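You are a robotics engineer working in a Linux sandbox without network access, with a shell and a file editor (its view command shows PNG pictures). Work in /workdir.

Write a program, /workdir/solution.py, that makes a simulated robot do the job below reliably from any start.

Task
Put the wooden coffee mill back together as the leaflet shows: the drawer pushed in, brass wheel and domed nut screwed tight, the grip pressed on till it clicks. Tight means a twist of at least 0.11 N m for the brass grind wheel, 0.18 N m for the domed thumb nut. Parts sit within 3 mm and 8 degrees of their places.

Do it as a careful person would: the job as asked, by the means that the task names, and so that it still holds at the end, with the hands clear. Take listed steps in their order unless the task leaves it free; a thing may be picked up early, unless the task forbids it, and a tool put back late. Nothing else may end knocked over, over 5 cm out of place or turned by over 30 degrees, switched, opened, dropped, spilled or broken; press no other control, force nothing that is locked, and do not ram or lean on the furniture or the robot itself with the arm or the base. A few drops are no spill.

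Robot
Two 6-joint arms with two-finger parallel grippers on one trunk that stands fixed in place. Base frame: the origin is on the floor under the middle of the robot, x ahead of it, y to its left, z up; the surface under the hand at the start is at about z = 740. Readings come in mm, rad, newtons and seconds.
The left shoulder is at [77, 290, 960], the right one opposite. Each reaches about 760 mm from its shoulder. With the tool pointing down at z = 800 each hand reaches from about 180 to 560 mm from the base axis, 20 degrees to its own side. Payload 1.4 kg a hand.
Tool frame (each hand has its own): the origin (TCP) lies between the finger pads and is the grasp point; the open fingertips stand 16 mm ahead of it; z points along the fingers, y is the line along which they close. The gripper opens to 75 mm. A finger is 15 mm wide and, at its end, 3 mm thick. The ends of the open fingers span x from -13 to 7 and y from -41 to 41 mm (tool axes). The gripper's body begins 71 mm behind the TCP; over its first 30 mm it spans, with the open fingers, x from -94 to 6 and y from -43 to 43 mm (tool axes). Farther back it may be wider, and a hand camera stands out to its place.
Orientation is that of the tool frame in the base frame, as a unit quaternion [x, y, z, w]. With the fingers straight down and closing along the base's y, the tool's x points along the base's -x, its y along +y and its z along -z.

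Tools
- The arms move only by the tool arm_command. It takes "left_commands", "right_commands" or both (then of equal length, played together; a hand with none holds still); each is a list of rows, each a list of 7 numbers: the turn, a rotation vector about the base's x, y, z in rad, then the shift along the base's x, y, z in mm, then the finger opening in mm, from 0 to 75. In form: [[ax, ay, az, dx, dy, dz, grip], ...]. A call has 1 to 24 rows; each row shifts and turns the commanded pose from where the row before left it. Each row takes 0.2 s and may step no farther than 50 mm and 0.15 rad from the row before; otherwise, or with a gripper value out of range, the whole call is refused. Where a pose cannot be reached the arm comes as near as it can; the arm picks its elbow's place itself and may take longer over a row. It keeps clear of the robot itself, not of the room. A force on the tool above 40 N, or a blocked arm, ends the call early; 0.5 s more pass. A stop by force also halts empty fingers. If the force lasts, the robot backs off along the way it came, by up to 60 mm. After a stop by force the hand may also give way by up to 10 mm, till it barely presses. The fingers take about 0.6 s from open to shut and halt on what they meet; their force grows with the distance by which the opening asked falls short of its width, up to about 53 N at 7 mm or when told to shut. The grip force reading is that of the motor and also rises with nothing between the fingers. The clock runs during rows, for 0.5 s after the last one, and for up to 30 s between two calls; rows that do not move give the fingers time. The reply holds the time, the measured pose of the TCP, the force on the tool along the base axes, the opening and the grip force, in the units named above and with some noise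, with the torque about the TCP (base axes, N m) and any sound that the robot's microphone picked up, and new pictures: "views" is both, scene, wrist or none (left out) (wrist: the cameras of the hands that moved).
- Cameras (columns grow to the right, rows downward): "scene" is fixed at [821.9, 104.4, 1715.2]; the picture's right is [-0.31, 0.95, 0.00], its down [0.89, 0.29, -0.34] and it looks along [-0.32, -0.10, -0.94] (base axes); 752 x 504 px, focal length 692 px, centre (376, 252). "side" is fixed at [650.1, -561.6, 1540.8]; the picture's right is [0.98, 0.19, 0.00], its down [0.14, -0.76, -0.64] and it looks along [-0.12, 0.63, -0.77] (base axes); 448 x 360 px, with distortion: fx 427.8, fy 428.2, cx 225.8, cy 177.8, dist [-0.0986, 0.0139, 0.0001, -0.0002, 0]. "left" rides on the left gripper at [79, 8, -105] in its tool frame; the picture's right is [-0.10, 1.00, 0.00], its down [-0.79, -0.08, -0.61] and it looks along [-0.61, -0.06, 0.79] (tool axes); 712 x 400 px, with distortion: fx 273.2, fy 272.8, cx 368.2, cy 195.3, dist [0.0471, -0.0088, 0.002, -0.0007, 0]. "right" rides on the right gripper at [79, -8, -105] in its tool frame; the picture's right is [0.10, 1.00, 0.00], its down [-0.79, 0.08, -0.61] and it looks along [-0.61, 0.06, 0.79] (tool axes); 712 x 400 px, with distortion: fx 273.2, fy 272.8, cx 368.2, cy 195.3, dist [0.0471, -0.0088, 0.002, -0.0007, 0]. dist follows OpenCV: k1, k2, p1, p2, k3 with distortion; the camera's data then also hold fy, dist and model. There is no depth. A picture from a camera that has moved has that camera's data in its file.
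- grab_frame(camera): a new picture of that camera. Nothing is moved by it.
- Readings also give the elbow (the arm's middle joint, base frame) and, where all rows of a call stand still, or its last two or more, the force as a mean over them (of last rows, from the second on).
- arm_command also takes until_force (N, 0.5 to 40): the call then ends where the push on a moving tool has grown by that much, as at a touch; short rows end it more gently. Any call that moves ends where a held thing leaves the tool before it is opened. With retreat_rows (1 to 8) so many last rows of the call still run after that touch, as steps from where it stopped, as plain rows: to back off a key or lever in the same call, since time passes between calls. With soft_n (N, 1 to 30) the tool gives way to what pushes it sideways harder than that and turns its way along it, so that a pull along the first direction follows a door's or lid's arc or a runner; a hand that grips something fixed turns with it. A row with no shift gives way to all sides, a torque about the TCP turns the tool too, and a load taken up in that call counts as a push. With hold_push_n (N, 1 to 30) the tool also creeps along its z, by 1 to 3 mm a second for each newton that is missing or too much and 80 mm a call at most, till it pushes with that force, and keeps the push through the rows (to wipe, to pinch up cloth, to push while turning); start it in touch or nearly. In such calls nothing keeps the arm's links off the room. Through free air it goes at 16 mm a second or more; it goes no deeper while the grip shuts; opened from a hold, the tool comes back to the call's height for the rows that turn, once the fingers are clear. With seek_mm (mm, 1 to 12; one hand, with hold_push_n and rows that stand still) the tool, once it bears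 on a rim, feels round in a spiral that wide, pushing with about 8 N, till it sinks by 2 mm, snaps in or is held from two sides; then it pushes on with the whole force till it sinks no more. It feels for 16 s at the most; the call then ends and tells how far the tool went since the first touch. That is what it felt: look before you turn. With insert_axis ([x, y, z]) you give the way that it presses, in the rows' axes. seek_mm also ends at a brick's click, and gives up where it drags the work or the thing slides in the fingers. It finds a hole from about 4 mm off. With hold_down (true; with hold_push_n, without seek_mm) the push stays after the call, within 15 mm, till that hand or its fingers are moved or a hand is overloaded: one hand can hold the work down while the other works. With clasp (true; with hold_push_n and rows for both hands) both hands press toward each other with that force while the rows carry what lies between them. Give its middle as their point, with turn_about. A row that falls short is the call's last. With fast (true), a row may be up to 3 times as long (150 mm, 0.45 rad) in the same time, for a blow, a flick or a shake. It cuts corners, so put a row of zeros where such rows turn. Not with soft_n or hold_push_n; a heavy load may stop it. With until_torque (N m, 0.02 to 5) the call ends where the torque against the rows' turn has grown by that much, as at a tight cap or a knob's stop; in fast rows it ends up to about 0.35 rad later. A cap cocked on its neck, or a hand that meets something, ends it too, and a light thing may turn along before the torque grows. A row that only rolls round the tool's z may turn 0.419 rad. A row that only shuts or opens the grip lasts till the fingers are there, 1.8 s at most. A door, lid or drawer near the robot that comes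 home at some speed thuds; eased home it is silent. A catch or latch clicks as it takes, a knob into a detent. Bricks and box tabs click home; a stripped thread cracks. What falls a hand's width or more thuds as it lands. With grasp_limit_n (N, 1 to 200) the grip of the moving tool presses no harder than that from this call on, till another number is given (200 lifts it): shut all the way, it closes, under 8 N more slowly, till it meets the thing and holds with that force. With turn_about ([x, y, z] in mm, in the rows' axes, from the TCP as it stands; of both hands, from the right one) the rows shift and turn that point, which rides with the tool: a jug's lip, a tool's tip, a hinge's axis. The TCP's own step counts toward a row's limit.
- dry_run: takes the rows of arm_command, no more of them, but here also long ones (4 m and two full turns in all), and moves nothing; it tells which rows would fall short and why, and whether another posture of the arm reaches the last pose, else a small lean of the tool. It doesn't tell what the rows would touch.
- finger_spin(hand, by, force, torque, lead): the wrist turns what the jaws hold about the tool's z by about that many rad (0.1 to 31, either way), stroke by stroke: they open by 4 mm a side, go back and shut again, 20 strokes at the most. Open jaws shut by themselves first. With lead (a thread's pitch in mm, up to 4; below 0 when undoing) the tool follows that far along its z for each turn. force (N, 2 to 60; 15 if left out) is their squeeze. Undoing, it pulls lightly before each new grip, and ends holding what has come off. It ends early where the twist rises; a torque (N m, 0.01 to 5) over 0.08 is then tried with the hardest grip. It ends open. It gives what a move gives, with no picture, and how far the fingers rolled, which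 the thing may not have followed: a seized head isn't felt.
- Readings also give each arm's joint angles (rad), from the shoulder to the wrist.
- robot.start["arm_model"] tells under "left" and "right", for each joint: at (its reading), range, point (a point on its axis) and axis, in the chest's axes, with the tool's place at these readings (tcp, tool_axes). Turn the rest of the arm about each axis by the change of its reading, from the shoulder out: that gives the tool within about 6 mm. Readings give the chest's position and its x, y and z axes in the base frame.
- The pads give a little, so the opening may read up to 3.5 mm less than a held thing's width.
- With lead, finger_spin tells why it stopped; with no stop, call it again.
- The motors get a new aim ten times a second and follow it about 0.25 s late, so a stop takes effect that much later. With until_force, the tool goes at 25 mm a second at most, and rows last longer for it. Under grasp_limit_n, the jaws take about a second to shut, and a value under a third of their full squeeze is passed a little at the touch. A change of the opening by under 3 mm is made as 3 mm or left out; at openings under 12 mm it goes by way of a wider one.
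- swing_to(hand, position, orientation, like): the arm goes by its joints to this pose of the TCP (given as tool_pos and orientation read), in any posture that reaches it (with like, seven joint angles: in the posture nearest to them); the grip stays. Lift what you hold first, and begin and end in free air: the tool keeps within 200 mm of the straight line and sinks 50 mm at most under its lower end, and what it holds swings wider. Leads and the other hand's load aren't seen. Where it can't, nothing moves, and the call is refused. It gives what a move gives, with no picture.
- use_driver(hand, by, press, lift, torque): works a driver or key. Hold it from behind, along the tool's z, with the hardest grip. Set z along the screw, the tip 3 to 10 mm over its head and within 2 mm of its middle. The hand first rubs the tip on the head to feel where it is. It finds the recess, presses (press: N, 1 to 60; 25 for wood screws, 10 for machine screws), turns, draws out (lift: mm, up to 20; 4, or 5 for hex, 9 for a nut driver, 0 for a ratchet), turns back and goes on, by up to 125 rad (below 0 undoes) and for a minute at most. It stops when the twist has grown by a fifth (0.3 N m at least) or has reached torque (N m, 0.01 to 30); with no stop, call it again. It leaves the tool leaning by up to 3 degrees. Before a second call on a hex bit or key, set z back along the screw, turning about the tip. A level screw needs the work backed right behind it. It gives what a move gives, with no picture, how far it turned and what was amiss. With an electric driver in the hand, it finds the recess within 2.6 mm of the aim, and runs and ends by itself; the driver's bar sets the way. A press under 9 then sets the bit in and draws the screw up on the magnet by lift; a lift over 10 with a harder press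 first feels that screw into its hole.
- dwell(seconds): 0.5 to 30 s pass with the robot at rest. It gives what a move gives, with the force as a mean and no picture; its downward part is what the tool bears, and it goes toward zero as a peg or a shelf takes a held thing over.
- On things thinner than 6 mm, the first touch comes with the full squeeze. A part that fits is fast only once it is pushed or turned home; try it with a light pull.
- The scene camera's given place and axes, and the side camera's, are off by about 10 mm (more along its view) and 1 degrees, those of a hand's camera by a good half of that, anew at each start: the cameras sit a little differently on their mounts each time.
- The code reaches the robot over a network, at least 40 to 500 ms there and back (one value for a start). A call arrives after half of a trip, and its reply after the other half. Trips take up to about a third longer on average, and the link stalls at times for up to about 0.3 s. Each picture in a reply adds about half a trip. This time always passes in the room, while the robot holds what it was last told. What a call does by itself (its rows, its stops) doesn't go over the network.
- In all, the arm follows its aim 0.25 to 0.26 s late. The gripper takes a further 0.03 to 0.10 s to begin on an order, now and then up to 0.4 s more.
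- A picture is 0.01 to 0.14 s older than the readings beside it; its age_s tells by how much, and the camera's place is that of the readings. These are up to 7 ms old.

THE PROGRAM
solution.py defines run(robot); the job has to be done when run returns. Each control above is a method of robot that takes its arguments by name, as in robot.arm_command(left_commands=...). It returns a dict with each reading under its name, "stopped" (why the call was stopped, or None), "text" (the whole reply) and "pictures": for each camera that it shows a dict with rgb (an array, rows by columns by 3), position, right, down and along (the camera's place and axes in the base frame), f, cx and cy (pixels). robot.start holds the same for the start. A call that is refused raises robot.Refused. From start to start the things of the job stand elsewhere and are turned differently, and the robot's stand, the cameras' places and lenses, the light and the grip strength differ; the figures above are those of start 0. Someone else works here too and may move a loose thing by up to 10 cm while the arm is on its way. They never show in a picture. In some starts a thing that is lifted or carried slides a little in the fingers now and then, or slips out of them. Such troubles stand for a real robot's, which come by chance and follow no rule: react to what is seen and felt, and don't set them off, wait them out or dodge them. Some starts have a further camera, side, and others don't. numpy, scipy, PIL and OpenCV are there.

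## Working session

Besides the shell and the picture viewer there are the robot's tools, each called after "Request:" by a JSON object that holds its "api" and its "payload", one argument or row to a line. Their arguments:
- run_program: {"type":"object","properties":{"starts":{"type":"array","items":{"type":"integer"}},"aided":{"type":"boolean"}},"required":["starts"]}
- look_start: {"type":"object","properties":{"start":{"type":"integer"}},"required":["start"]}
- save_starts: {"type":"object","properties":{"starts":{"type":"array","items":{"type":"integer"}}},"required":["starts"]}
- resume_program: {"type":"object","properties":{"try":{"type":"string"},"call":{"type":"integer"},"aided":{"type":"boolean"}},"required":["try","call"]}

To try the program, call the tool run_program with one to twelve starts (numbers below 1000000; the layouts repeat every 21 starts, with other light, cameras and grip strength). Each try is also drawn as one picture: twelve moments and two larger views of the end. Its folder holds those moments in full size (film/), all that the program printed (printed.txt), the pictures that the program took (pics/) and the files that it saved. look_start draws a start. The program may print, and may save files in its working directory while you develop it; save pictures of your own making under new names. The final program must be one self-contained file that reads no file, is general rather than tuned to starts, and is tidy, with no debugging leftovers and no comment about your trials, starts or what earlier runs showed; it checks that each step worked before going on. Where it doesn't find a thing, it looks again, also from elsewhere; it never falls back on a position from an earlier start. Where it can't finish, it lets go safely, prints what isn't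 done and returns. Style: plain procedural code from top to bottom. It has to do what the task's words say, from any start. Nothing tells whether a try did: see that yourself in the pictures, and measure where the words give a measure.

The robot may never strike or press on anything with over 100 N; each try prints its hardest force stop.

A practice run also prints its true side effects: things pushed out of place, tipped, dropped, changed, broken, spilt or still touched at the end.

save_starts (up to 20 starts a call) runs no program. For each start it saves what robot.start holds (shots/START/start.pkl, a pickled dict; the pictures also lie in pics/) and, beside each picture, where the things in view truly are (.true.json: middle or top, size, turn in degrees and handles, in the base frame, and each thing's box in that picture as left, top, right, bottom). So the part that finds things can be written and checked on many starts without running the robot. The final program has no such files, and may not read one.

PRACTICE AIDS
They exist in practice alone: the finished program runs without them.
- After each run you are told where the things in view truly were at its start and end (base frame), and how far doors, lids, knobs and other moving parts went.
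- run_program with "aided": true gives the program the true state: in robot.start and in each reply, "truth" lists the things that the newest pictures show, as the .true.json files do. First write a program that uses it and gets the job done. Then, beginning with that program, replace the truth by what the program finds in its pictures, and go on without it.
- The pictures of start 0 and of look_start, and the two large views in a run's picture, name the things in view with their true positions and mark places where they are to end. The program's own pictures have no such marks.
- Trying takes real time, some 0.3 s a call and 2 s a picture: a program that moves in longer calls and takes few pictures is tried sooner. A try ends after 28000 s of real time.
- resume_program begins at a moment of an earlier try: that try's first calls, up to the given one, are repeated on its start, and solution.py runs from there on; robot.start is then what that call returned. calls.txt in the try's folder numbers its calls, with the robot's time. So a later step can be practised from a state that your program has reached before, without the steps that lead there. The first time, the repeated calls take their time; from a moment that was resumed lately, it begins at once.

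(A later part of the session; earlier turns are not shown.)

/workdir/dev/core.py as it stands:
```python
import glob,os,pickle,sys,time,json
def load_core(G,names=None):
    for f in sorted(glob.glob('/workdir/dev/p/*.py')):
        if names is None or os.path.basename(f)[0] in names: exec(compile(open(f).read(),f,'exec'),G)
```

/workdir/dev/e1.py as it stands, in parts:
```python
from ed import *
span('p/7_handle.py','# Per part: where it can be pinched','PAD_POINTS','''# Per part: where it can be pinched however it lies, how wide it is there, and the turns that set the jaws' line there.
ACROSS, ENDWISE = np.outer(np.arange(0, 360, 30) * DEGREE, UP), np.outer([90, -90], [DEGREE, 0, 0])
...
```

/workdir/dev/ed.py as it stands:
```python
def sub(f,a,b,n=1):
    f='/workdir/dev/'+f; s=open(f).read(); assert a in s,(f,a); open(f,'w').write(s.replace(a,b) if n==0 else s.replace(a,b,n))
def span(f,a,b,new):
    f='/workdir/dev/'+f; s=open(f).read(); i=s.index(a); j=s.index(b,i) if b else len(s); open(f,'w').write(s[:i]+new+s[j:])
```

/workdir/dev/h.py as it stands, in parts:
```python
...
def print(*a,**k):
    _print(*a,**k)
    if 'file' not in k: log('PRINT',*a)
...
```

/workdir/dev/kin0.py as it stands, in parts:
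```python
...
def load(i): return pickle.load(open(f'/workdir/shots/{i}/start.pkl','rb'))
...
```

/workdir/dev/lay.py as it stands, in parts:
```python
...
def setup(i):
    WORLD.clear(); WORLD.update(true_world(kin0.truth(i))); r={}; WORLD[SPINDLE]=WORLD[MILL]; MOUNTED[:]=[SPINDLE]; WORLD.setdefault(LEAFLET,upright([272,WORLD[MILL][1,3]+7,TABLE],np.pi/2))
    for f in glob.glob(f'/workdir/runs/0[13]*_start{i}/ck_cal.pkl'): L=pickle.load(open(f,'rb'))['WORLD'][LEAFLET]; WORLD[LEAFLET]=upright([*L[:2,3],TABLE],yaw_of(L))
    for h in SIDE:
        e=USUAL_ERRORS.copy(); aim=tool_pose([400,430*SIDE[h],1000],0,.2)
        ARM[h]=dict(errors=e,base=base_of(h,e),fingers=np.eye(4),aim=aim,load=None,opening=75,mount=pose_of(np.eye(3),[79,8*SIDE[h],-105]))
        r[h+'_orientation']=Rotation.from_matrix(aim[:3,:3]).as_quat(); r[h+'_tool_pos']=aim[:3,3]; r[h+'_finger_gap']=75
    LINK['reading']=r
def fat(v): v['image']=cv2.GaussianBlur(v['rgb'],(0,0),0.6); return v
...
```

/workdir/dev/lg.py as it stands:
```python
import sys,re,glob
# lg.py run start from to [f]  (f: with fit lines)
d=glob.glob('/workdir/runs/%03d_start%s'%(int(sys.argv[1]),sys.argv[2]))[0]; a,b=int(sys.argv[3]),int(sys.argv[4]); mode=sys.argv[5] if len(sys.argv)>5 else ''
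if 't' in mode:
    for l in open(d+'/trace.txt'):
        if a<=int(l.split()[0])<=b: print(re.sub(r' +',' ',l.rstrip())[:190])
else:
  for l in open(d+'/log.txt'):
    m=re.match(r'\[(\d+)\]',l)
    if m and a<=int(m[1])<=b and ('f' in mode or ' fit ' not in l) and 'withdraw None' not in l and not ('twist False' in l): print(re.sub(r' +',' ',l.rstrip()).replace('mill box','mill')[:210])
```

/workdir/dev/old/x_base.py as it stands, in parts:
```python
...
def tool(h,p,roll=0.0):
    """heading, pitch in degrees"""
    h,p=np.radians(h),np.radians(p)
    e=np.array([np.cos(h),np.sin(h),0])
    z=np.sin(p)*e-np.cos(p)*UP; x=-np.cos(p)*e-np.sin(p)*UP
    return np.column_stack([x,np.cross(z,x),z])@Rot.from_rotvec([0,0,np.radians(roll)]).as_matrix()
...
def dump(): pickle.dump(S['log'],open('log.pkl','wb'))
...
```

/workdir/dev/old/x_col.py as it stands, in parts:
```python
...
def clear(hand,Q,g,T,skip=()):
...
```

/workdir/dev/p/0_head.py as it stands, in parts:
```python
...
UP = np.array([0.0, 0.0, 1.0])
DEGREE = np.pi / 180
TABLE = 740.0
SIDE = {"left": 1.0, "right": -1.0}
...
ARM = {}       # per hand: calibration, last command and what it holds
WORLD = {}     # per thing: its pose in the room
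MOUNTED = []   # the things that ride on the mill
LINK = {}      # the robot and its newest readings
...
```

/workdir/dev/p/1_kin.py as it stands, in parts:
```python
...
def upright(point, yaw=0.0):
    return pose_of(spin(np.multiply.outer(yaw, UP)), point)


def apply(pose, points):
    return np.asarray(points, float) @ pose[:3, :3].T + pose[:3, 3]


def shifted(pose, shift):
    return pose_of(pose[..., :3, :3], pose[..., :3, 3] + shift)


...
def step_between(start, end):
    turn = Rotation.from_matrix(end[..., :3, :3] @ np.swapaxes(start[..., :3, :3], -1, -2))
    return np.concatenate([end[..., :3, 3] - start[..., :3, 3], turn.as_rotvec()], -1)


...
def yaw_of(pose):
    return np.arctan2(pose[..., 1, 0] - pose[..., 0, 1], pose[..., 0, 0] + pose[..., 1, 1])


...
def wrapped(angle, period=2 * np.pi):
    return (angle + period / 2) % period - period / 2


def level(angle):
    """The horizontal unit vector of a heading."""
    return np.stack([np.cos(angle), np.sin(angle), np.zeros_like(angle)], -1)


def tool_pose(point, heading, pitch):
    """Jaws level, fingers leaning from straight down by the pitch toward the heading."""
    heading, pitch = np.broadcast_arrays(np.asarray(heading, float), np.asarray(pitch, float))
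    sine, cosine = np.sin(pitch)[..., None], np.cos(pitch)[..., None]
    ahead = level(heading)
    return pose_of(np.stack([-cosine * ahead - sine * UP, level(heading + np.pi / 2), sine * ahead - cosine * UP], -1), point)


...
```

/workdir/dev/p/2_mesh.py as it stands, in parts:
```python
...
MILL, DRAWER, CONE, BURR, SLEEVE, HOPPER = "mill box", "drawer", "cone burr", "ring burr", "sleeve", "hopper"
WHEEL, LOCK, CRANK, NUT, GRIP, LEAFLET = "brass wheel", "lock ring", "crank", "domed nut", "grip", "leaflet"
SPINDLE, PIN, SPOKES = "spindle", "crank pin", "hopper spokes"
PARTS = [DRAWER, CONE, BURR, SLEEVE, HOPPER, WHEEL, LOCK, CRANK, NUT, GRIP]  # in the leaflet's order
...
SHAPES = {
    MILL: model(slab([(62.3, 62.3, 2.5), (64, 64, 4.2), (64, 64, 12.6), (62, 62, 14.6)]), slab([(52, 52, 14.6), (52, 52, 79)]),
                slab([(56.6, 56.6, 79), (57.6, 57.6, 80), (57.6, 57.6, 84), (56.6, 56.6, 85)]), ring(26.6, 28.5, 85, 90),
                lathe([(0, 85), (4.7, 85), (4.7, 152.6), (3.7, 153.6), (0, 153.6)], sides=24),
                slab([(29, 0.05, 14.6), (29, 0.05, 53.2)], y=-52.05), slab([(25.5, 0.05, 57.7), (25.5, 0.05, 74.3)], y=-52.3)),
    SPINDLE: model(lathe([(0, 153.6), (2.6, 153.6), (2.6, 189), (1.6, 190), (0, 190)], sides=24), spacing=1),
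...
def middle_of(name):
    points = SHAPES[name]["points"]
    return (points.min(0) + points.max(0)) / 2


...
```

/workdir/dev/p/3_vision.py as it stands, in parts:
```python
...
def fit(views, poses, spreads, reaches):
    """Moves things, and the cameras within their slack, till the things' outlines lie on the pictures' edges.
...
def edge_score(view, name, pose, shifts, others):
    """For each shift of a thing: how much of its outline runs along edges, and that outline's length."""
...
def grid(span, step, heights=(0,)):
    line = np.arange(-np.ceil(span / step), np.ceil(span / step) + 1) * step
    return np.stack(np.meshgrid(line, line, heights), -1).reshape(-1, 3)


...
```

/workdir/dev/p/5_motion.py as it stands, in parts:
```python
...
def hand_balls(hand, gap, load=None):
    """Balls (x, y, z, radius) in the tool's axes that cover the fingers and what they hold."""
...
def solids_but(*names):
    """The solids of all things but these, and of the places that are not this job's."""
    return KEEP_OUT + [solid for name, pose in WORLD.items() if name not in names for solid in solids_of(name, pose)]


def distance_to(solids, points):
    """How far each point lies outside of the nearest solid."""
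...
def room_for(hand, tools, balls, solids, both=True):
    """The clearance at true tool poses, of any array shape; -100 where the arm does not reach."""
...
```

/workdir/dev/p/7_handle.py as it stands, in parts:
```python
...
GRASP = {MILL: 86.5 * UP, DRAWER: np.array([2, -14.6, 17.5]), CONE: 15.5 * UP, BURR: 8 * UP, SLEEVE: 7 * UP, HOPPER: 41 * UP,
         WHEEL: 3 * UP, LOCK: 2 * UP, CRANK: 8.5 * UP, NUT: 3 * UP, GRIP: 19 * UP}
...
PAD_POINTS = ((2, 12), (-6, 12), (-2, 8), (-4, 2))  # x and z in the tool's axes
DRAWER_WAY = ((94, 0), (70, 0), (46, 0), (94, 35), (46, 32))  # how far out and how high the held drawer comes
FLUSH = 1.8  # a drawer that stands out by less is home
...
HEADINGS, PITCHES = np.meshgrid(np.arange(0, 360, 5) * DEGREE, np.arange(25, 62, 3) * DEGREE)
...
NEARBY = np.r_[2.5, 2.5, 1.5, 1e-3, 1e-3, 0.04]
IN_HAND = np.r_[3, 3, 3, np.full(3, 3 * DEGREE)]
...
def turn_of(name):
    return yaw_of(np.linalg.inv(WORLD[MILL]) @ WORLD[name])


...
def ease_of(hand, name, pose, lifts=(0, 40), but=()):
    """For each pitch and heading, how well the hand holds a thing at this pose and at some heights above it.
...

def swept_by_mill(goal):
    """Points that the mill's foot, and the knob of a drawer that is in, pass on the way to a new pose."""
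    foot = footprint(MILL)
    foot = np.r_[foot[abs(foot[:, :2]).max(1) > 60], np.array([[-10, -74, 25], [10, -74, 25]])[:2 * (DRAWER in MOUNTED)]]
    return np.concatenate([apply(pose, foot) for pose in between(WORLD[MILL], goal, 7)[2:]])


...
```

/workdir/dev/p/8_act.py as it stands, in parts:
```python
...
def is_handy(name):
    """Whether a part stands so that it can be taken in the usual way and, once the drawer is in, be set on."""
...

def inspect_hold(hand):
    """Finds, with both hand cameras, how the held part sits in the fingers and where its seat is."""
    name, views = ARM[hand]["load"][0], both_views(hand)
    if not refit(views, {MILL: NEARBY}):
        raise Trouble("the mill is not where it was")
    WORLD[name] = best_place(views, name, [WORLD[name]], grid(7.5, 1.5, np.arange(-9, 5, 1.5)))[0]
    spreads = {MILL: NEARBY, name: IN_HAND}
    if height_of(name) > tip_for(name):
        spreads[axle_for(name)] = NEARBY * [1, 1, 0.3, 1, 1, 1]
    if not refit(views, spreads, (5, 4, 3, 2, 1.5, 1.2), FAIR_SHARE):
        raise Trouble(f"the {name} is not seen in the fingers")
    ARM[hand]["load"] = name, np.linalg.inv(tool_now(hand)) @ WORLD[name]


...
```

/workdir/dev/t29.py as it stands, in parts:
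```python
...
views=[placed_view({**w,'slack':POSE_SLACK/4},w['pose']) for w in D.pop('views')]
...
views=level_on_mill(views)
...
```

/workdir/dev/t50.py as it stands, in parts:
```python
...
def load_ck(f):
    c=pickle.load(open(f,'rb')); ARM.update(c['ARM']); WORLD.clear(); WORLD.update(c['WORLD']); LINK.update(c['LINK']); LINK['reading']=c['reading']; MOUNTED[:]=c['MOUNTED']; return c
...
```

View /workdir/v/a.png

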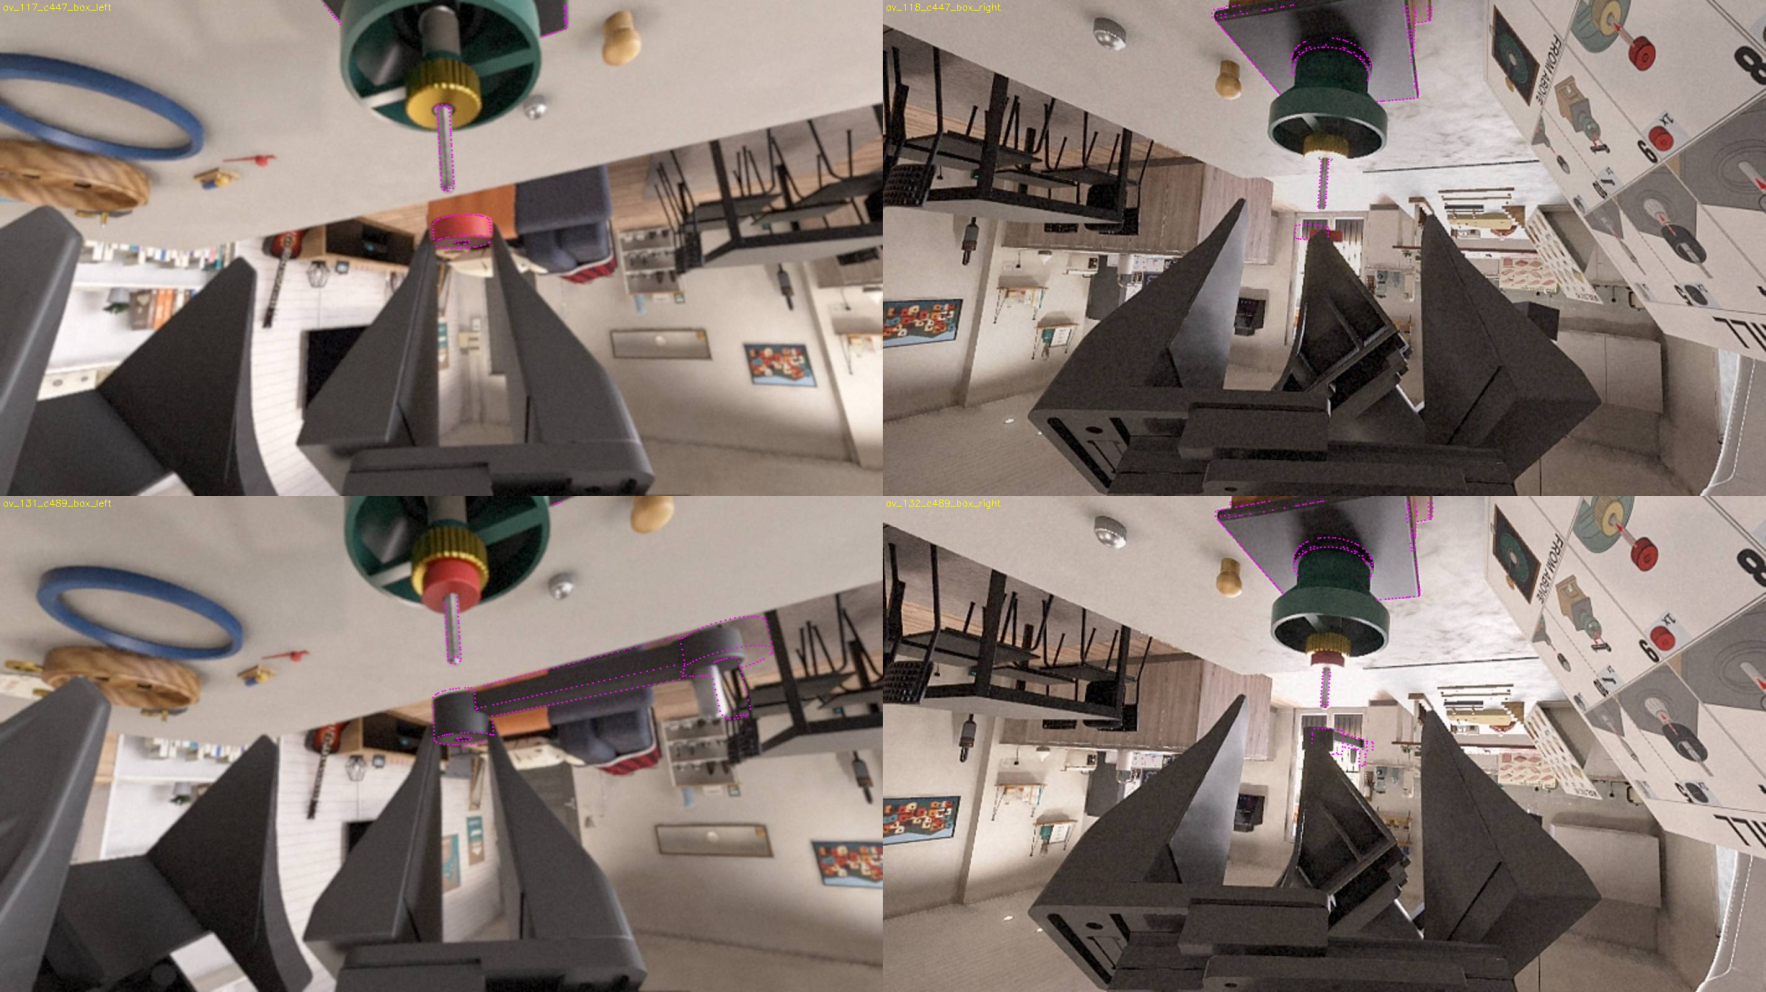

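```bash
cd /workdir/dev; for d in ../runs/047_* ../runs/049_*; do echo "$(basename $d): $(grep -h '  ease' $d/log.txt | awk '{print $3}' | tr '\n' ' ')"; done; cat t50.py | head -20; cat > t57.py <<'E'
from lay import *
c=pickle.load(open('/workdir/runs/049_start18/ck_crank.pkl','rb')); ARM.update(c['ARM']); WORLD.update(c['WORLD']); MOUNTED[:]=c['MOUNTED']; LINK.update(c['LINK']); LINK['reading']=c['reading']
print(WORLD[NUT][:3,3],WORLD[GRIP][:3,3],WORLD[MILL][:3,3],np.degrees(turn_of(CRANK)))
print([ease_of(h,NUT,WORLD[NUT]).max() for h in SIDE])
for but in ((GRIP,),(CRANK,),(CRANK,GRIP),(MILL,*MOUNTED)): print(but[:2],[ease_of(h,NUT,WORLD[NUT],but=but).max() for h in SIDE])
E
python3 t57.py
```

```text
047_start1: 130 113 115 127 121 126 116 129 126 134 
047_start11: 
047_start12: 130 115 128 122 126 116 129 124 141 
047_start15: 130 114 128 120 126 114 127 123 141 
047_start2: 129 113 127 120 
047_start3: 125 114 127 121 124 115 129 123 140 
047_start4: 101 
047_start5: 130 113 127 123 126 115 129 126 141 
047_start7: 130 115 127 127 127 127 
047_start9: 128 113 129 125 125 114 126 113 139 
049_start11: 130 111 89 123 123 126 115 128 116 137 
049_start14: 115 113 129 124 127 116 129 118 133 
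049_start16: 130 113 129 129 122 122 127 117 130 126 141 
049_start17: 129 114 128 122 126 113 130 124 141 
049_start18: 128 114 127 123 127 114 128 102 
049_start19: 117 114 126 121 126 118 129 125 141 
049_start2: 129 113 127 120 126 114 129 121 107 141 
049_start4: 106 113 124 120 127 117 130 126 135 
049_start7: 130 114 128 117 126 117 129 125 140 
from lay import *
import time
def load_ck(f):
    c=pickle.load(open(f,'rb')); ARM.update(c['ARM']); WORLD.clear(); WORLD.update(c['WORLD']); LINK.update(c['LINK']); LINK['reading']=c['reading']; MOUNTED[:]=c['MOUNTED']; return c
if __name__=='__main__':
    load_ck('/workdir/runs/047_start11/ck_cal.pkl')
    for n in WORLD: print(n,WORLD[n][:3,3],round(np.degrees(yaw_of(WORLD[n]))))
    start=WORLD[MILL]; fixed=KEEP_OUT+solids_of(LEAFLET,WORLD[LEAFLET]); pitches=PITCHES[2:11,0]
    out=[]
    for x in range(-45,76,15):
      for y in range(-45,61,15):
        for turn in range(0,-90,-8):
            mill=nudged(start,np.array([x,y,0,0,0,turn*DEGREE]))
            tools=np.array([grasp_pose(DRAWER,drawer_pose(mill,o,l),0,pitches) for o,l in DRAWER_WAY])
            rl=range_left('right',link_joints('right',tools)).min(0).max()
            if rl<0.02: continue
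            sw=distance_to(fixed,swept_by_mill(mill)).min()
            solids,balls=fixed+solids_of(MILL,mill)+solids_of(SPINDLE,mill),hand_balls('right',41)
            room=room_for('right',tools,balls,solids,False).min(0).max(); pr=knob_push(mill,solids)[0]
            out.append((min(room,pr,sw-3),x,y,turn,rl,sw,room,pr))
[715.4   8.4 740. ] [648.4 110.4 739.9] [463.6   9.1 738.6] 5.093903372946032
[np.float64(-932.8596433057488), np.float64(-1608.281142876743)]
('grip',) [np.float64(-932.8596433057488), np.float64(-1608.281142876743)]
('crank',) [np.float64(-932.8596433057488), np.float64(-1608.281142876743)]
('crank', 'grip') [np.float64(-932.8596433057488), np.float64(-1608.281142876743)]
('mill box', 'spindle') [np.float64(-932.8596433057488), np.float64(-1608.281142876743)]
```

```bash
cd /workdir/dev; cat > t58.py <<'E'
from lay import *
import time
files=sorted(glob.glob('/workdir/runs/04[79]_start*/fit_*_box.pkl'))[int(sys.argv[1])::2]
out=[]
for f in files:
    D=pickle.load(open(f,'rb'))
    if D['by']!='inspect_hold' or len(D['poses'])<2: continue
    ARM.update(D['ARM']); WORLD.clear(); WORLD.update(D['WORLD']); MOUNTED[:]=D['MOUNTED']; views=[fat(v) for v in D['views']]; hand=views[0]['camera']; name,hold=ARM[hand]['load']
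    prior=views[0]['tool']@hold; old=D['poses'][name]; WORLD[name]=prior
    spreads={n:{MILL:NEARBY,name:IN_HAND}.get(n,NEARBY*[1,1,.3,1,1,1]) for n in D['poses']}
    shifts=grid(7.5,1.5,np.arange(-9,5,1.5)); parts=[edge_score(v,name,prior,shifts,WORLD) for v in views]; score=sum(s for s,_ in parts)/(sum(c for _,c in parts)+10)
    starts=[np.zeros(3)]
    for k in range(4):
        b=shifts[score.argmax()]; starts.append(b); score=np.where(np.linalg.norm(shifts-b,axis=1)<4,0,score)
    res=[]
    for s in starts:
        P,q,_=fit(views,{**{n:WORLD[n] for n in spreads},name:shifted(prior,s)},spreads,(5,4,3,2,1.5,1.2)); res.append((q[name][0],P[name][:3,3]-prior[:3,3]-(P[MILL][:3,3]-WORLD[MILL][:3,3])*0,np.degrees(np.linalg.norm(step_between(prior,P[name])[3:]))))
    out.append((f[14:],name,res))
pickle.dump(out,open('/tmp/hold%s.pkl'%sys.argv[1],'wb'))
E
(OMP_NUM_THREADS=1 python3 t58.py 0 & OMP_NUM_THREADS=1 python3 t58.py 1; wait); cat > t59.py <<'E'
import pickle,numpy as np
np.set_printoptions(precision=1,suppress=True,linewidth=200)
R=sorted(pickle.load(open('/tmp/hold0.pkl','rb'))+pickle.load(open('/tmp/hold1.pkl','rb')),key=lambda r:r[0]); print(len(R))
for f,n,res in R:
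    best=max(res,key=lambda r:r[0])
    if max(np.linalg.norm(res[k][1]-best[1]) for k in (0,1))>1.5 or best[0]<0.62: print(f[:20],n[:9],' | '.join('%.2f %s %.0f'%r for r in res[:4]))
d=np.array([max(res,key=lambda r:r[0])[1] for _,_,res in R]); print(np.percentile(np.hypot(d[:,0],d[:,1]),[50,90,97,100]),np.percentile(d[:,2],[0,3,50,97,100]))
E
python3 t59.py
```

```text
178
047_start1/fit_348_b sleeve 0.84 [ 1.2  1.1 -0.2] 5 | 0.63 [ 5.6  4.7 -2. ] 6 | 0.85 [ 1.3  1.1 -0.3] 4 | 0.78 [-0.5 -0.7  0.6] 6
047_start1/fit_716_b grip 0.36 [ 0.2 -1.4 -1. ] 4 | 0.73 [1.  1.3 3.6] 1 | 0.58 [3.2 0.  3.6] 2 | 0.58 [ 1.5  0.9 -2.5] 2
047_start12/fit_433_ crank 0.49 [-1.8  1.6 -0.4] 1 | 0.76 [-2.8  3.2  0.2] 2 | 0.78 [-2.6  3.3  0.2] 2 | 0.58 [-4.8  5.6  1.2] 5
047_start3/fit_487_b crank 0.60 [-0.6  0.9 -0.6] 2 | 0.77 [-3.9  3.9  0.6] 4 | 0.74 [-2.1  4.3  0.2] 4 | 0.60 [-0.6  0.9 -0.6] 2
047_start4/fit_184_b cone burr 0.46 [-0.5  1.4 -1. ] 1 | 0.38 [-5.9 -8.   1.2] 3 | 0.41 [-2.7 -8.   0.1] 2 | 0.39 [ 1.8 -7.6 -1.2] 1
047_start4/fit_193_b cone burr 0.39 [ 0.5 -0.1 -0.6] 2 | 0.41 [ 0.8 -4.2 -7.1] 3 | 0.45 [ 5.6 -5.6  2.3] 6 | 0.47 [-5.3  6.6 -4.3] 4
047_start4/fit_202_b cone burr 0.37 [-1.   0.5 -0.3] 5 | 0.38 [ 2.9 -6.1  4.7] 1 | 0.34 [-6.7 -6.8 -9. ] 8 | 0.41 [-0.7 -3.7  1.6] 4
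047_start4/fit_213_b cone burr 0.32 [-0.9  0.2 -1.4] 6 | 0.34 [ 5.7  1.4 -9. ] 5 | 0.35 [-2.4  7.3 -7.9] 3 | 0.35 [ 4.3 -7.2  4.5] 2
047_start5/fit_446_b crank 0.58 [-2.7  0.7 -1. ] 2 | 0.84 [-4.3  3.2  0.4] 1 | 0.79 [-4.5  3.2  0.4] 2 | 0.59 [ 0.9  2.7 -2.8] 1
047_start7/fit_198_b ring burr 0.68 [-1.3 -1.4 -1.8] 3 | 0.96 [ 0.1  0.2 -3. ] 2 | 0.93 [ 0.6  0.7 -3.2] 2 | 0.97 [-0.1 -0.1 -2.8] 2
047_start7/fit_265_b sleeve 0.47 [-0.7 -0.8  1.1] 3 | 0.50 [4.5 3.8 1.3] 3 | 0.58 [-1.  -1.4  3.6] 2 | 0.53 [-4.1 -4.1  5. ] 3
047_start7/fit_276_b sleeve 0.54 [0.4 0.6 0.2] 4 | 0.54 [0.4 0.6 0.2] 4 | 0.43 [0.5 0.4 5.6] 3 | 0.38 [-5.9 -3.7  0.3] 4
047_start7/fit_289_b sleeve 0.51 [-0.2  0.3 -0.6] 1 | 0.58 [-0.6  0.2 -0.7] 3 | 0.48 [ 5.7  7.  -7.3] 1 | 0.55 [ 0.5  0.8 -0.5] 3
047_start7/fit_301_b sleeve 0.49 [0.4 0.2 0.7] 7 | 0.52 [-1.4  0.8 -1.9] 4 | 0.53 [10.2  8.7 -9. ] 2 | 0.51 [-6.7 -3.4  2.9] 5
047_start7/fit_316_b sleeve 0.58 [ 0.3  0.4 -0.7] 1 | 0.58 [ 0.3  0.4 -0.7] 1 | 0.60 [-7.1 -4.3  2.6] 5 | 0.49 [-4.2 -2.4  1.5] 2
047_start7/fit_352_b sleeve 0.40 [3.6 2.2 1. ] 8 | 0.55 [-1.9 -3.1  3. ] 1 | 0.46 [2.3 3.5 3. ] 1 | 0.53 [-1.5 -2.7  2.7] 1
047_start7/fit_363_b sleeve 0.60 [ 0.2  0.7 -0.2] 2 | 0.60 [ 0.2  0.7 -0.2] 2 | 0.61 [6.5 5.1 0.3] 1 | 0.52 [6.4 5.6 0.1] 0
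047_start7/fit_375_b sleeve 0.63 [ 0.4  0.6 -0.2] 1 | 0.55 [6.4 5.1 0.2] 3 | 0.55 [ 4.5  3.9 -1.6] 4 | 0.59 [ 0.2  0.5 -0.3] 1
047_start7/fit_387_b sleeve 0.57 [-0.  -0.3  0.4] 1 | 0.57 [-0.2 -0.4  0.4] 2 | 0.59 [-5.2 -5.2  1.8] 3 | 0.64 [10.6  9.4 -8.6] 7
047_start7/fit_398_b sleeve 0.57 [ 0.3  0.1 -0.1] 1 | 0.56 [ 0.2  0.1 -0.1] 1 | 0.53 [-2.8 -2.8  1.5] 1 | 0.45 [ 3.4  3.3 -1.3] 1
047_start7/fit_431_b sleeve 0.52 [2.3 0.8 0.2] 4 | 0.51 [3.1 2.7 0.5] 8 | 0.54 [ 2.2 -0.5  2.9] 1 | 0.52 [6.3 7.  0.3] 2
047_start7/fit_443_b sleeve 0.51 [-0.4 -0.3  0.3] 1 | 0.63 [-1.6 -0.7 -1.2] 3 | 0.56 [ 4.3  4.6 -0.9] 2 | 0.57 [-4.4  1.6  1.3] 5
047_start7/fit_454_b sleeve 0.51 [ 0.4  0.8 -0.3] 1 | 0.52 [ 5.7  5.8 -2.5] 4 | 0.52 [ 1.7  3.  -0.8] 6 | 0.49 [ 0.3 -0.2  2.2] 1
047_start7/fit_468_b sleeve 0.56 [-1.   0.3  0.4] 3 | 0.50 [-0.9  0.4  0.1] 2 | 0.64 [-6.4 -3.4  3.1] 5 | 0.50 [-1.9 -0.2  1.5] 5
047_start7/fit_480_b sleeve 0.60 [0.1 0.2 0.2] 2 | 0.60 [0.1 0.2 0.2] 2 | 0.62 [-4.3 -3.   2.9] 6 | 0.39 [ 3.5  3.3 -1.6] 3
047_start9/fit_166_b cone burr 0.95 [-0.7 -1.2  0.2] 3 | 0.92 [ 2.1  0.2 -0.4] 1 | 0.87 [-0.6 -1.4  0.3] 2 | 0.78 [ 5.2  2.2 -2.4] 2
049_start11/fit_148_ cone burr 0.95 [ 0.7 -0.2  0.2] 1 | 0.94 [-1.8 -2.3  0.6] 3 | 0.95 [ 0.7 -0.1  0.1] 1 | 0.76 [ 2.1 -2.7  0.1] 4
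049_start17/fit_211_ ring burr 0.81 [0.7 0.2 0.5] 2 | 0.79 [-1.9 -1.9  1.3] 1 | 0.84 [ 2.2  1.2 -0.6] 2 | 0.90 [-0.5 -1.   1.1] 1
049_start18/fit_200_ cone burr 0.91 [3.4 2.4 0.4] 2 | 0.90 [2.7 1.  1. ] 1 | 0.75 [6.9 3.  0.3] 3 | 0.64 [ 7.6  6.8 -0.9] 3
049_start18/fit_221_ cone burr 0.61 [-1.6 -0.5 -0.6] 4 | 0.93 [-1.3 -0.2 -2.2] 2 | 0.63 [ 3.3  5.6 -4.5] 5 | 0.93 [-1.3 -0.  -2.3] 1
049_start18/fit_447_ lock ring 0.82 [3.1 1.3 0.6] 1 | 0.58 [ 7.7 -0.7 -0.6] 2 | 0.93 [-1.7  3.2  1.7] 1 | 0.82 [-3.4  4.   2.9] 3
049_start18/fit_458_ lock ring 0.72 [-0.7  0.6  0.2] 1 | 0.88 [-6.7  2.8  1.9] 1 | 0.71 [-0.9  0.5  0.2] 2 | 0.49 [ 6.7 -1.7 -1.5] 2
049_start18/fit_489_ crank 0.60 [ 1.3  0.3 -0.2] 1 | 0.60 [ 1.3  0.3 -0.2] 1 | 0.49 [-4.8  4.5  1.2] 1 | 0.35 [-0.5  6.  -0. ] 1
049_start19/fit_190_ cone burr 0.81 [ 2.   0.6 -0.8] 2 | 0.77 [ 1.9  0.2 -0.7] 1 | 0.64 [ 7.7  5.6 -0.9] 4 | 0.78 [ 2.2  0.8 -0.7] 2
049_start2/fit_474_b crank 0.82 [-0.8 -0.5  0.4] 1 | 0.82 [-0.8 -0.5  0.4] 1 | 0.81 [ 2.3 -0.3 -0.8] 2 | 0.84 [-1.1 -0.7  0.6] 1
049_start4/fit_357_b brass whe 0.68 [-2.6  0.3 -0.4] 1 | 0.96 [-3.1  0.7 -2. ] 6 | 0.84 [ 1.5 -0.1 -3.6] 5 | 0.96 [-3.1  0.9 -2.1] 6
[ 1.1  3.3  8.1 14.2] [-9.  -1.9  0.3  2.4  3.6]
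```

```bash
cd /workdir/dev; cat > t60.py <<'E'
from lay import *
for i in range(20):
    setup(i); s=''
    for n in PARTS:
        p=apply(WORLD[n],GRASP[n]); r=min(np.hypot(p[0]-60,p[1]-300*SIDE[h]) for h in SIDE)
        if r>640:
            keep=dict(WORLD); e=max(ease_of(h,n,WORLD[n],but=list(WORLD)).max() for h in SIDE); s+=' | %s r %.0f e %.0f'%(n,r,e)
    print(i,s)
for f in sorted(glob.glob('/workdir/runs/04[79]*/ck_cal.pkl')):
    c=pickle.load(open(f,'rb')); T=c['DEV']['truth'][MILL]['centre']; print(f[18:26],(c['WORLD'][MILL][:2,3]-T[:2]),[(c['ARM'][h]['base']@np.r_[60,300*SIDE[h],960,1])[:3]-[60,300*SIDE[h],960] for h in SIDE],np.degrees([c['ARM'][h]['errors'][2] for h in SIDE]))
E
python3 t60.py
```

```text
0  | drawer r 701 e 123 | sleeve r 644 e 135
1  | domed nut r 645 e 132 | grip r 697 e 135
2  | drawer r 673 e 143 | domed nut r 663 e 128
3  | drawer r 714 e 135
4  | drawer r 674 e 140 | cone burr r 653 e 138 | grip r 678 e 141
5 
6 
7  | drawer r 667 e 139
8  | drawer r 644 e 139
9  | domed nut r 682 e 128
10  | drawer r 654 e 140
11  | grip r 683 e 140
12  | domed nut r 667 e 129
13  | drawer r 725 e 130 | grip r 701 e 128
14  | grip r 711 e 127
15  | domed nut r 690 e 127
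16  | drawer r 670 e 140
17  | drawer r 653 e 135
18  | drawer r 684 e 139 | domed nut r 708 e -861
19 
start1/c [-5.   0.7] [array([-4.7,  0.4,  0.1]), array([ 2.2, -1.1, -2.5])] [0.1 0.5]
start11/ [-4.9  1.2] [array([-2.6,  0.2,  1.6]), array([ 3.1, -1.8, -4. ])] [ 0.2 -0.1]
start12/ [-7.6  1.4] [array([-1.3, -2.4, -1.5]), array([ 0.5,  1.6, -1.6])] [-0.   0.4]
start15/ [-3.5  0.8] [array([ 7. , -0. , -2.6]), array([-7.3, -1.1, -1.6])] [-0.1 -0.1]
start2/c [-1.7  2.2] [array([ 2.1, -0.5,  0.4]), array([-6.2, -1.3, -1.7])] [0.4 0.4]
start3/c [-7.   0.7] [array([ 9.9, -0.2, -3.5]), array([-10.4,  -0.9,  -0.1])] [-0.2  0.2]
start4/c [12.9 -3.9] [array([-5.5,  2.2,  1.5]), array([ 8.9, -3.7, -2.1])] [-0.8 -0.2]
start5/c [-6.  2.] [array([ 4. , -2. ,  0.5]), array([-4.6,  0.2, -1.7])] [0.1 0.3]
start7/c [-1.5  0.8] [array([11.1,  0.8, -3.1]), array([-10.2,  -2.5,   1. ])] [-0.5  0.3]
start9/c [ 0.8 -2.9] [array([-6.6, -1.4,  0.8]), array([ 5.7,  0. , -1.8])] [-0.1  0.4]
start11/ [-3.7  1.4] [array([-1.9, -0.1,  0.9]), array([ 2.5, -1.4, -4.3])] [ 0.2 -0.3]
start14/ [-6.  -1.7] [array([ 7.1, -1.3, -1.9]), array([-9.4, -1.4, -3.4])] [ 0.2 -0.2]
start16/ [-6.4 -0.5] [array([ 1.3, -2.4,  0.9]), array([-0.4,  1.2, -4.4])] [ 0.6 -0. ]
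start17/ [5.3 3.9] [array([-2.4, -0.1, -1.8]), array([3.2, 1.4, 3.4])] [-0.1  0.3]
start18/ [ 7.8 -1.9] [array([-1.3,  0.7,  2.5]), array([ 2.9, -5.1, -2.2])] [-0.2 -0.2]
start19/ [2.4 2.5] [array([ 4.9, -0.8, -0.2]), array([-4.8, -0.5, -0.8])] [ 0.6 -0.2]
start2/c [-2.2  1.8] [array([ 1.6, -0.3,  0.2]), array([-5.2, -1.3, -2.2])] [0.3 0.4]
start4/c [12.7 -3.8] [array([-5.9,  2.2,  2.8]), array([ 8.3, -4.1, -0.7])] [-0.7 -0.1]
start7/c [-1.7  0.5] [array([11. ,  0.3, -4.3]), array([-10.2,  -2.1,   1.1])] [-0.5  0.2]
```

```bash
cd /workdir/dev; cat > t61.py <<'E'
from lay import *
setup(0)
for n in PARTS: del WORLD[n]
WORLD[MILL]=WORLD[SPINDLE]=upright([400,-400,740])
for n in PARTS:
    last=None
    for r in range(670,790,2):
        P=upright(np.array([60,300,740])+r*level(np.array(-0.3)),-0.3)@upright(-GRASP[n]*[1,1,0]); e=ease_of('left',n,P)
        if e.max()>0: last=(r,np.degrees(PITCHES.flat[e.argmax()]).round(),e.max().round())
    print(n,last)
E
python3 t61.py; grep -h "take grip\|take domed\|take drawer" ../runs/049_start14/log.txt ../runs/047_start1{,5}/log.txt ../runs/042_start13/log.txt ../runs/047_start3/log.txt; python3 lg.py 49 14 560 600 t | head -24
```

```text
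drawer (694, np.float64(61.0), np.float64(73.0))
cone burr None
ring burr None
sleeve None
hopper (684, np.float64(61.0), np.float64(69.0))
brass wheel None
lock ring None
crank None
domed nut None
grip (670, np.float64(61.0), np.float64(76.0))
[94] take drawer right hd -11 p 40 [ 605.1 -205.5  740. ] lean 0 cpu 55
[469] take domed nut left hd -85 p 46 [556.2   0.1 740. ] lean 0 cpu 92
[586] take grip left hd -15 p 55 [744.6 127.  740. ] lean 0 cpu 99
[93] take drawer right hd 21 p 40 [ 657.3 -180.6  740. ] cpu 54
[585] take domed nut left hd -25 p 40 [673.3 117.5 740. ] cpu 86
[700] take grip left hd -25 p 55 [728.6 122.4 740. ] cpu 92
[94] take drawer right hd 13 p 34 [ 633.5 -107.6  740. ] cpu 54
[459] take domed nut left hd -35 p 49 [689.8  27.7 740. ] cpu 82
[563] take grip left hd -10 p 40 [488.2 235.8 740. ] cpu 88
[79] take drawer right hd 15 p 58 [751.4 -91.2 740. ] cpu 52
[93] take drawer right hd 19 p 55 [ 680.5 -159.7  739.6] cpu 53
[482] take domed nut left hd -55 p 46 [627.3  30.1 740. ] cpu 78
[589] take grip left hd -25 p 55 [717.1  83.2 740. ] cpu 85
[81] take drawer right hd 9 p 58 [ 739.8 -100.3  740. ] cpu 59
[113] take drawer right hd 20 p 46 [683.3 -79.9 740. ] cpu 61
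[533] take domed nut left hd -40 p 49 [617.3  45.6 740. ] cpu 92
[656] take grip left hd -45 p 43 [494.6 106.8 740. ] cpu 99
560 shut_on g r 3 t 1382.5 [434. -8.5 935.8] hd 6 p 35 lag [ 2.4 -0. 0.3] 0.7 F [-0.3 -1.1 0.3] gap 25.0 46.9
561 twist g r 21 t 1389.3 [433.2 -7.1 936.1] hd -13 p 34 lag [1.9 1.2 0.7] 1.6 F [ 0.7 0.1 -0.2] gap 24.3 43.9
562 follow screw_down r 22 t 1394.5 [437. -13.9 935.4] hd 89 p 34 lag [-1. 0.6 -0. ] 0.3 F [-0.4 -0.3 -0.8] gap 38.4 0.1
563 follow screw_down r 19 t 1399.8 [432.2 -8.8 934.2] hd 6 p 34 lag [ 0.6 -0.4 -1.1] 0.6 F [ 0.3 0.3 -0.3] gap 25.6 10.0
564 shut_on g r 3 t 1401.0 [432.2 -8.7 934.3] hd 6 p 34 lag [ 0.6 -0.3 -1. ] 0.6 F [ 1. -0.3 0.3] gap 25.0 47.5
565 twist g r 21 t 1402.1 [433.3 -9.9 934.4] hd 5 p 34 lag [ 1.1 0.2 -0.9] 19.6 F [-0.8 0. 0.7] gap 25.0 48.0
568 follow screw_down r 19 t 1406.9 [437.2 -14.2 935.3] hd 89 p 34 lag [-0.9 0.4 0.1] 0.2 F [-1.2 -0.8 -0.2] gap 37.8 0.0
569 follow screw_down r 9 t 1410.1 [435.9 -12.6 935. ] hd 70 p 34 lag [ 0.8 1.6 -1. ] 1.4 F [-0.5 0. 1.6] gap 25.3 11.0
570 shut_on g r 3 t 1411.3 [436. -12.7 935. ] hd 70 p 34 lag [ 0.9 1.5 -1. ] 1.4 F [ 0.2 -0.1 -0.2] gap 24.6 48.4
571 twist g r 21 t 1413.0 [436.3 -13.2 935. ] hd 68 p 35 lag [ 2.7 3. -1.1] 19.3 F [-0.2 -1.7 0.1] gap 24.6 48.5
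574 let_go rise_from r 2 t 1414.6 [435.5 -12.4 935. ] hd 68 p 35 lag [ 0.1 -0.3 0. ] 0.0 F [-0.3 0.8 0.5] gap 36.8 0.1
575 follow glide r 6 t 1416.4 [435.8 -12.9 961.4] hd 68 p 35 lag [-0.1 -0.5 -3.3] 0.6 F [0.7 0.4 0. ] gap 36.8 0.1
584 follow travel r 4 t 1422.2 [414.5 -30.9 973.8] hd 65 p 33 lag [ 1.9 -0.3 -1.8] 0.3 F [0.2 0.4 0. ] gap 36.8 0.0
585 follow travel r 16 t 1426.0 [ 390.5 -399.2 1020.3] hd -0 p 19 lag [2.8 0.7 0.5] 0.4 F [-0.2 0.3 0.1] gap 36.8 0.1
587 follow travel l 14 t 1430.1 [686.7 249.8 893.3] hd -10 p 45 lag [-49.3 123.5 77.6] 12.3 F [-4. 0.9 -0.3] gap 43.5 0.1
588 follow travel l 13 t 1433.3 [737.9 128.1 815.8] hd -15 p 56 lag [-0.2 0.4 4.2] 0.5 F [-0.7 0.9 -0.1] gap 43.5 0.1
590 follow glide l 13 t 1436.6 [739.3 125.8 777.7] hd -15 p 55 lag [0.5 0.4 2.6] 0.4 F [-1.3 0.1 0.9] gap 43.5 0.0
591 follow glide l 12 t 1439.6 [738.1 126.2 768.8] hd -16 p 55 lag [ 1.2 -0.9 1.4] 0.6 F [-0.9 -0.4 -0.1] gap 43.5 0.0
592 settle g l 7 t 1441.6 [737. 127.3 766.5] hd -15 p 55 lag [ 0.3 0.2 -3.2] 0.6 F [ 0.1 -0.6 -0.5] gap 43.5 0.0
593 settle g l 8 t 1443.7 [738.9 125.6 772. ] hd -15 p 55 lag [ 0.3 -0.3 -3.8] 0.4 F [ 0.9 -0.3 -1.3] gap 43.5 0.0
594 settle g l 7 t 1445.7 [738.7 126.6 771.7] hd -15 p 55 lag [-0.2 -0.3 -5.2] 0.5 F [ 0.9 -1. 0.1] gap 43.5 0.0
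595 shut_on g l 8 t 1448.1 [738.7 126.3 771.3] hd -15 p 55 lag [-0.1 -0.5 -5.5] 0.3 F [ 0.7 -0.5 0.4] gap 27.2 49.7
596 follow glide l 12 t 1451.1 [738.1 126.3 807.5] hd -15 p 55 lag [-0.8 -0.3 -7.9] 0.7 F [-0.7 -0.1 -1.2] gap 27.2 50.2
597 follow travel l 22 t 1456.1 [446.5 71.4 980.3] hd -30 p 55 lag [ 1.7 0.4 -3.1] 0.2 F [ 0.5 -0.3 -0.2] gap 27.2 49.9
```

```bash
cd /workdir/dev; cat > t62.py <<'E'
from lay import *
from t50 import load_ck
load_ck('/workdir/runs/049_start18/ck_crank.pkl'); print(WORLD[LEAFLET][:3,3],np.degrees(yaw_of(WORLD[LEAFLET])))
name=NUT; c=WORLD[name][:3,3]
H,P,R=np.meshgrid(np.arange(-60,61,4)*DEGREE,np.arange(46,82,1.5)*DEGREE,np.arange(-90,91,10)*DEGREE,indexing='ij')
for hand in SIDE:
  for label,solids in (('all',solids_but(name,GRIP)),('no leaflet',solids_but(name,GRIP,LEAFLET))):
    out=[]
    for z in (5,9,13):
        tools=tool_pose(c+z*UP,H,P)@upright(np.zeros(3),R)@upright([-2,0,-12])
        room=room_for(hand,tools,hand_balls(hand,36),solids,False); balls=hand_balls(hand,36); low=(tools[...,2,:3]@balls[:,:3].T+tools[...,2,3:]-balls[:,3]).min(-1)-TABLE
        ok=(room>0)&(low>0); tilt=np.degrees(np.arcsin(abs(tools[...,2,1])))
        if ok.any():
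            k=np.unravel_index(np.where(ok,tilt-.1*np.minimum(room,10),999).argmin(),ok.shape); out.append('z%d n%d tilt %.0f hd %.0f p %.0f roll %.0f room %.1f'%(z,ok.sum(),tilt[k],*np.degrees([H[k],P[k],R[k]]),room[k]))
    print(hand,label,out)
E
python3 t62.py
```

```text
[268.8 -12.1 742.5] 89.88280006356953
left all ['z13 n1 tilt 17 hd -40 p 60 roll 20 room 0.3']
left no leaflet ['z13 n14 tilt 17 hd -28 p 60 roll 20 room 0.3']
right all []
right no leaflet []
```

```bash
cd /workdir/dev; sed -i 's/^for n in PARTS: del WORLD\[n\]/for n in PARTS+[LEAFLET]: del WORLD[n]/' t61.py; python3 t61.py
PYTHONPATH=. python3 - <<'E'
from ed import *
sub('p/7_handle.py','def swept_by_mill(','''def plan_sweep(name):
    """A way to push a part to a handier place with the edge of the shut fingers: the hand, its first pose and the push."""
    headings, pitches, rolls = np.meshgrid(*(np.arange(*span) * DEGREE for span in ((-120, 121, 6), (0, 76, 3), (-90, 91, 15))))
    tools = tool_pose(np.zeros(3), headings, pitches) @ upright(np.zeros(3), rolls)
    tools = tools[abs(tools[..., 2, 0]) < 0.5] @ upright([-6, 0, -4])
    bearings, balls = np.arctan2(tools[:, 1, 0], tools[:, 0, 0]), hand_balls("left", 0)
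    points, middle = apply(WORLD[name], SHAPES[name]["points"][::5]), apply(WORLD[name], middle_of(name)) * [1, 1, 0]
    behind = 7 - ((points - middle) @ level(bearings).T).min(0)
    lowest = (tools[:, 2, :3] @ balls[:, :3].T + tools[:, 2, 3:] - balls[:, 3]).min(1)
    tools = shifted(tools, middle + np.outer(TABLE + 3 - lowest, UP) - behind[:, None] * level(bearings))
    best = (0,)
    for bearing in np.arange(0, 360, 15) * DEGREE:
        push, near = SWEEP * level(bearing), tools[abs(wrapped(bearings - bearing)) < 8 * DEGREE]
        if distance_to(solids_but(name), points + np.linspace(0.3, 1, 4)[:, None, None] * push).min() < 2:
            continue
        goal = upright(middle + push + TABLE * UP, yaw_of(WORLD[name])) @ upright(-middle_of(name) * [1, 1, 0])
        ease = max(ease_of(hand, name, goal, but=(MILL, SPINDLE) * (name == DRAWER)).max() for hand in SIDE)
        for hand in SIDE:
            room = np.min([room_for(hand, shifted(near, shift), balls, solids_but(*but), False)
                           for shift, but in ((35 * UP, ()), (0, ()), (0.6 * push, [name]), (1.1 * push, [name]))], axis=0)
            merit = max(ease, 40) + 4 * np.minimum(room, 10) + 30 * near[:, 2, 2] - 1000 * (room < 1)
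            if merit.max() > best[0]:
                best = (merit.max(), hand, near[merit.argmax()], push)
    return best[1:]


def swept_by_mill(''')
sub('p/7_handle.py','DRAWER_WAY = ','SWEEP = 60.0  # how far a part is pushed that no hand can take\nDRAWER_WAY = ')
E
cat > t63.py <<'E'
from lay import *
from t50 import load_ck
def tdesc(tool): return 'hd %.0f pitch %.0f jaw %.0f'%(np.degrees(np.arctan2(tool[1,2],tool[0,2])),np.degrees(np.arccos(-tool[2,2])),np.degrees(np.arcsin(tool[2,1])))
def show(name,tag):
    t=time.time(); r=plan_sweep(name); s=''
    if r: old=WORLD[name]; WORLD[name]=shifted(old,r[2]); s='%s %s push %s handy %s'%(r[0],tdesc(r[1]),r[2],is_handy(name)); WORLD[name]=old
    print(tag,name,WORLD[name][:2,3],s or 'NONE','%.0fs'%(time.time()-t),flush=True)
load_ck('/workdir/runs/049_start18/ck_crank.pkl'); show(NUT,'18'); m=WORLD[MILL][:3,3]*[1,1,0]+TABLE*UP
for p in ([730,10],[745,-20],[m[0]+95,m[1]],[m[0]+115,m[1]+15],[m[0]+130,m[1]-10],[m[0]-82,m[1]],[770,150]):
    WORLD[NUT]=upright([*p,TABLE]); print(is_handy(NUT),end=' '); show(NUT,'')
E
python3 t63.py
```

```text
drawer (740, np.float64(61.0), np.float64(120.0))
cone burr (722, np.float64(61.0), np.float64(69.0))
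ring burr (714, np.float64(58.0), np.float64(81.0))
sleeve (714, np.float64(58.0), np.float64(73.0))
hopper (722, np.float64(61.0), np.float64(120.0))
brass wheel (706, np.float64(55.0), np.float64(110.0))
lock ring (704, np.float64(55.0), np.float64(105.0))
crank (714, np.float64(58.0), np.float64(85.0))
domed nut (706, np.float64(55.0), np.float64(110.0))
grip (722, np.float64(61.0), np.float64(97.0))
18 domed nut [715.4   8.4] NONE 2s
False  domed nut [730.  10.] NONE 1s
False  domed nut [745. -20.] NONE 1s
False  domed nut [558.6   9.1] NONE 4s
True  domed nut [578.6  24.1] NONE 4s
True  domed nut [593.6  -0.9] NONE 4s
False  domed nut [381.6   9.1] left hd -66 pitch 12 jaw 6 push [ 0. 60.  0.] handy True 1s
False  domed nut [770. 150.] left hd -6 pitch 63 jaw -63 push [ -0. -60.   0.] handy False 1s
```

```bash
cd /workdir/dev; cat > t64.py <<'E'
from lay import *
from t50 import load_ck
load_ck('/workdir/runs/049_start18/ck_crank.pkl'); name=NUT
if len(sys.argv)>1: WORLD[NUT]=upright([*map(float,sys.argv[1:3]),TABLE])
H,P,R=np.meshgrid(*(np.arange(*span) * DEGREE for span in ((-120, 121, 6), (0, 79, 3), (-105, 106, 15))))
tools = tool_pose(np.zeros(3), H,P) @ upright(np.zeros(3), R); ok=abs(tools[..., 2, 0]) < 0.8; H,P,R=H[ok],P[ok],R[ok]
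tools = tools[ok] @ upright([-6, 0, -4])
bearings, balls = np.arctan2(tools[:, 1, 0], tools[:, 0, 0]), hand_balls("left", 0)
points, middle = apply(WORLD[name], SHAPES[name]["points"][::5]), apply(WORLD[name], middle_of(name)) * [1, 1, 0]
behind = 7 - ((points - middle) @ level(bearings).T).min(0)
lowest = (tools[:, 2, :3] @ balls[:, :3].T + tools[:, 2, 3:] - balls[:, 3]).min(1)
tools = shifted(tools, middle + np.outer(TABLE + 3 - lowest, UP) - behind[:, None] * level(bearings))
for hand in SIDE:
  for label,but in (('all',()),('nogrip',(GRIP,)),('noleaf',(GRIP,LEAFLET)),('none',list(WORLD))):
    r0=room_for(hand,tools,balls,solids_but(*but),False); r1=room_for(hand,shifted(tools,50*level(bearings)),balls,solids_but(name,*but),False); r=np.minimum(r0,r1); k=r.argmax()
    print(hand,label,(r0>1).sum(),(r>1).sum(),'best %.1f'%r[k],np.degrees([H[k],P[k],R[k],bearings[k]]),'xz %.2f'%tools[k,2,0])
E
python3 t64.py; python3 t64.py 558 9
```

```text
left all 27 0 best -2.3 [-54.  63.  90.  36.] xz -0.00
left nogrip 101 15 best 6.0 [ -30.   63.  -90. -120.] xz -0.00
left noleaf 133 27 best 6.4 [ -24.   63.  -90. -114.] xz -0.00
left none 267 156 best 11.0 [ -6.  57. -90. -96.] xz -0.00
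right all 0 0 best -17.3 [ 36.   69.  105.  120.5] xz 0.24
right nogrip 0 0 best -17.3 [ 36.   69.  105.  120.5] xz 0.24
right noleaf 158 59 best 6.4 [ 24.  63.  90. 114.] xz -0.00
right none 217 111 best 11.0 [ 42.   63.  -60.  -62.7] xz -0.45
left all 84 0 best -2.5 [-84.   54.  -30.  140.5] xz -0.70
left nogrip 116 0 best -2.5 [-84.   54.  -30.  140.5] xz -0.70
left noleaf 124 0 best -2.5 [-84.   54.  -30.  140.5] xz -0.70
left none 3223 3006 best 11.0 [ -24.    27.   -45.  -155.7] xz -0.32
right all 45 0 best -2.3 [ 84.   69.   75.  179.5] xz -0.24
right nogrip 45 0 best -2.3 [ 84.   69.   75.  179.5] xz -0.24
right noleaf 129 0 best -2.3 [ 84.   69.   75.  179.5] xz -0.24
right none 2988 2775 best 11.0 [ 42.   27.   60.  159.2] xz -0.23
```

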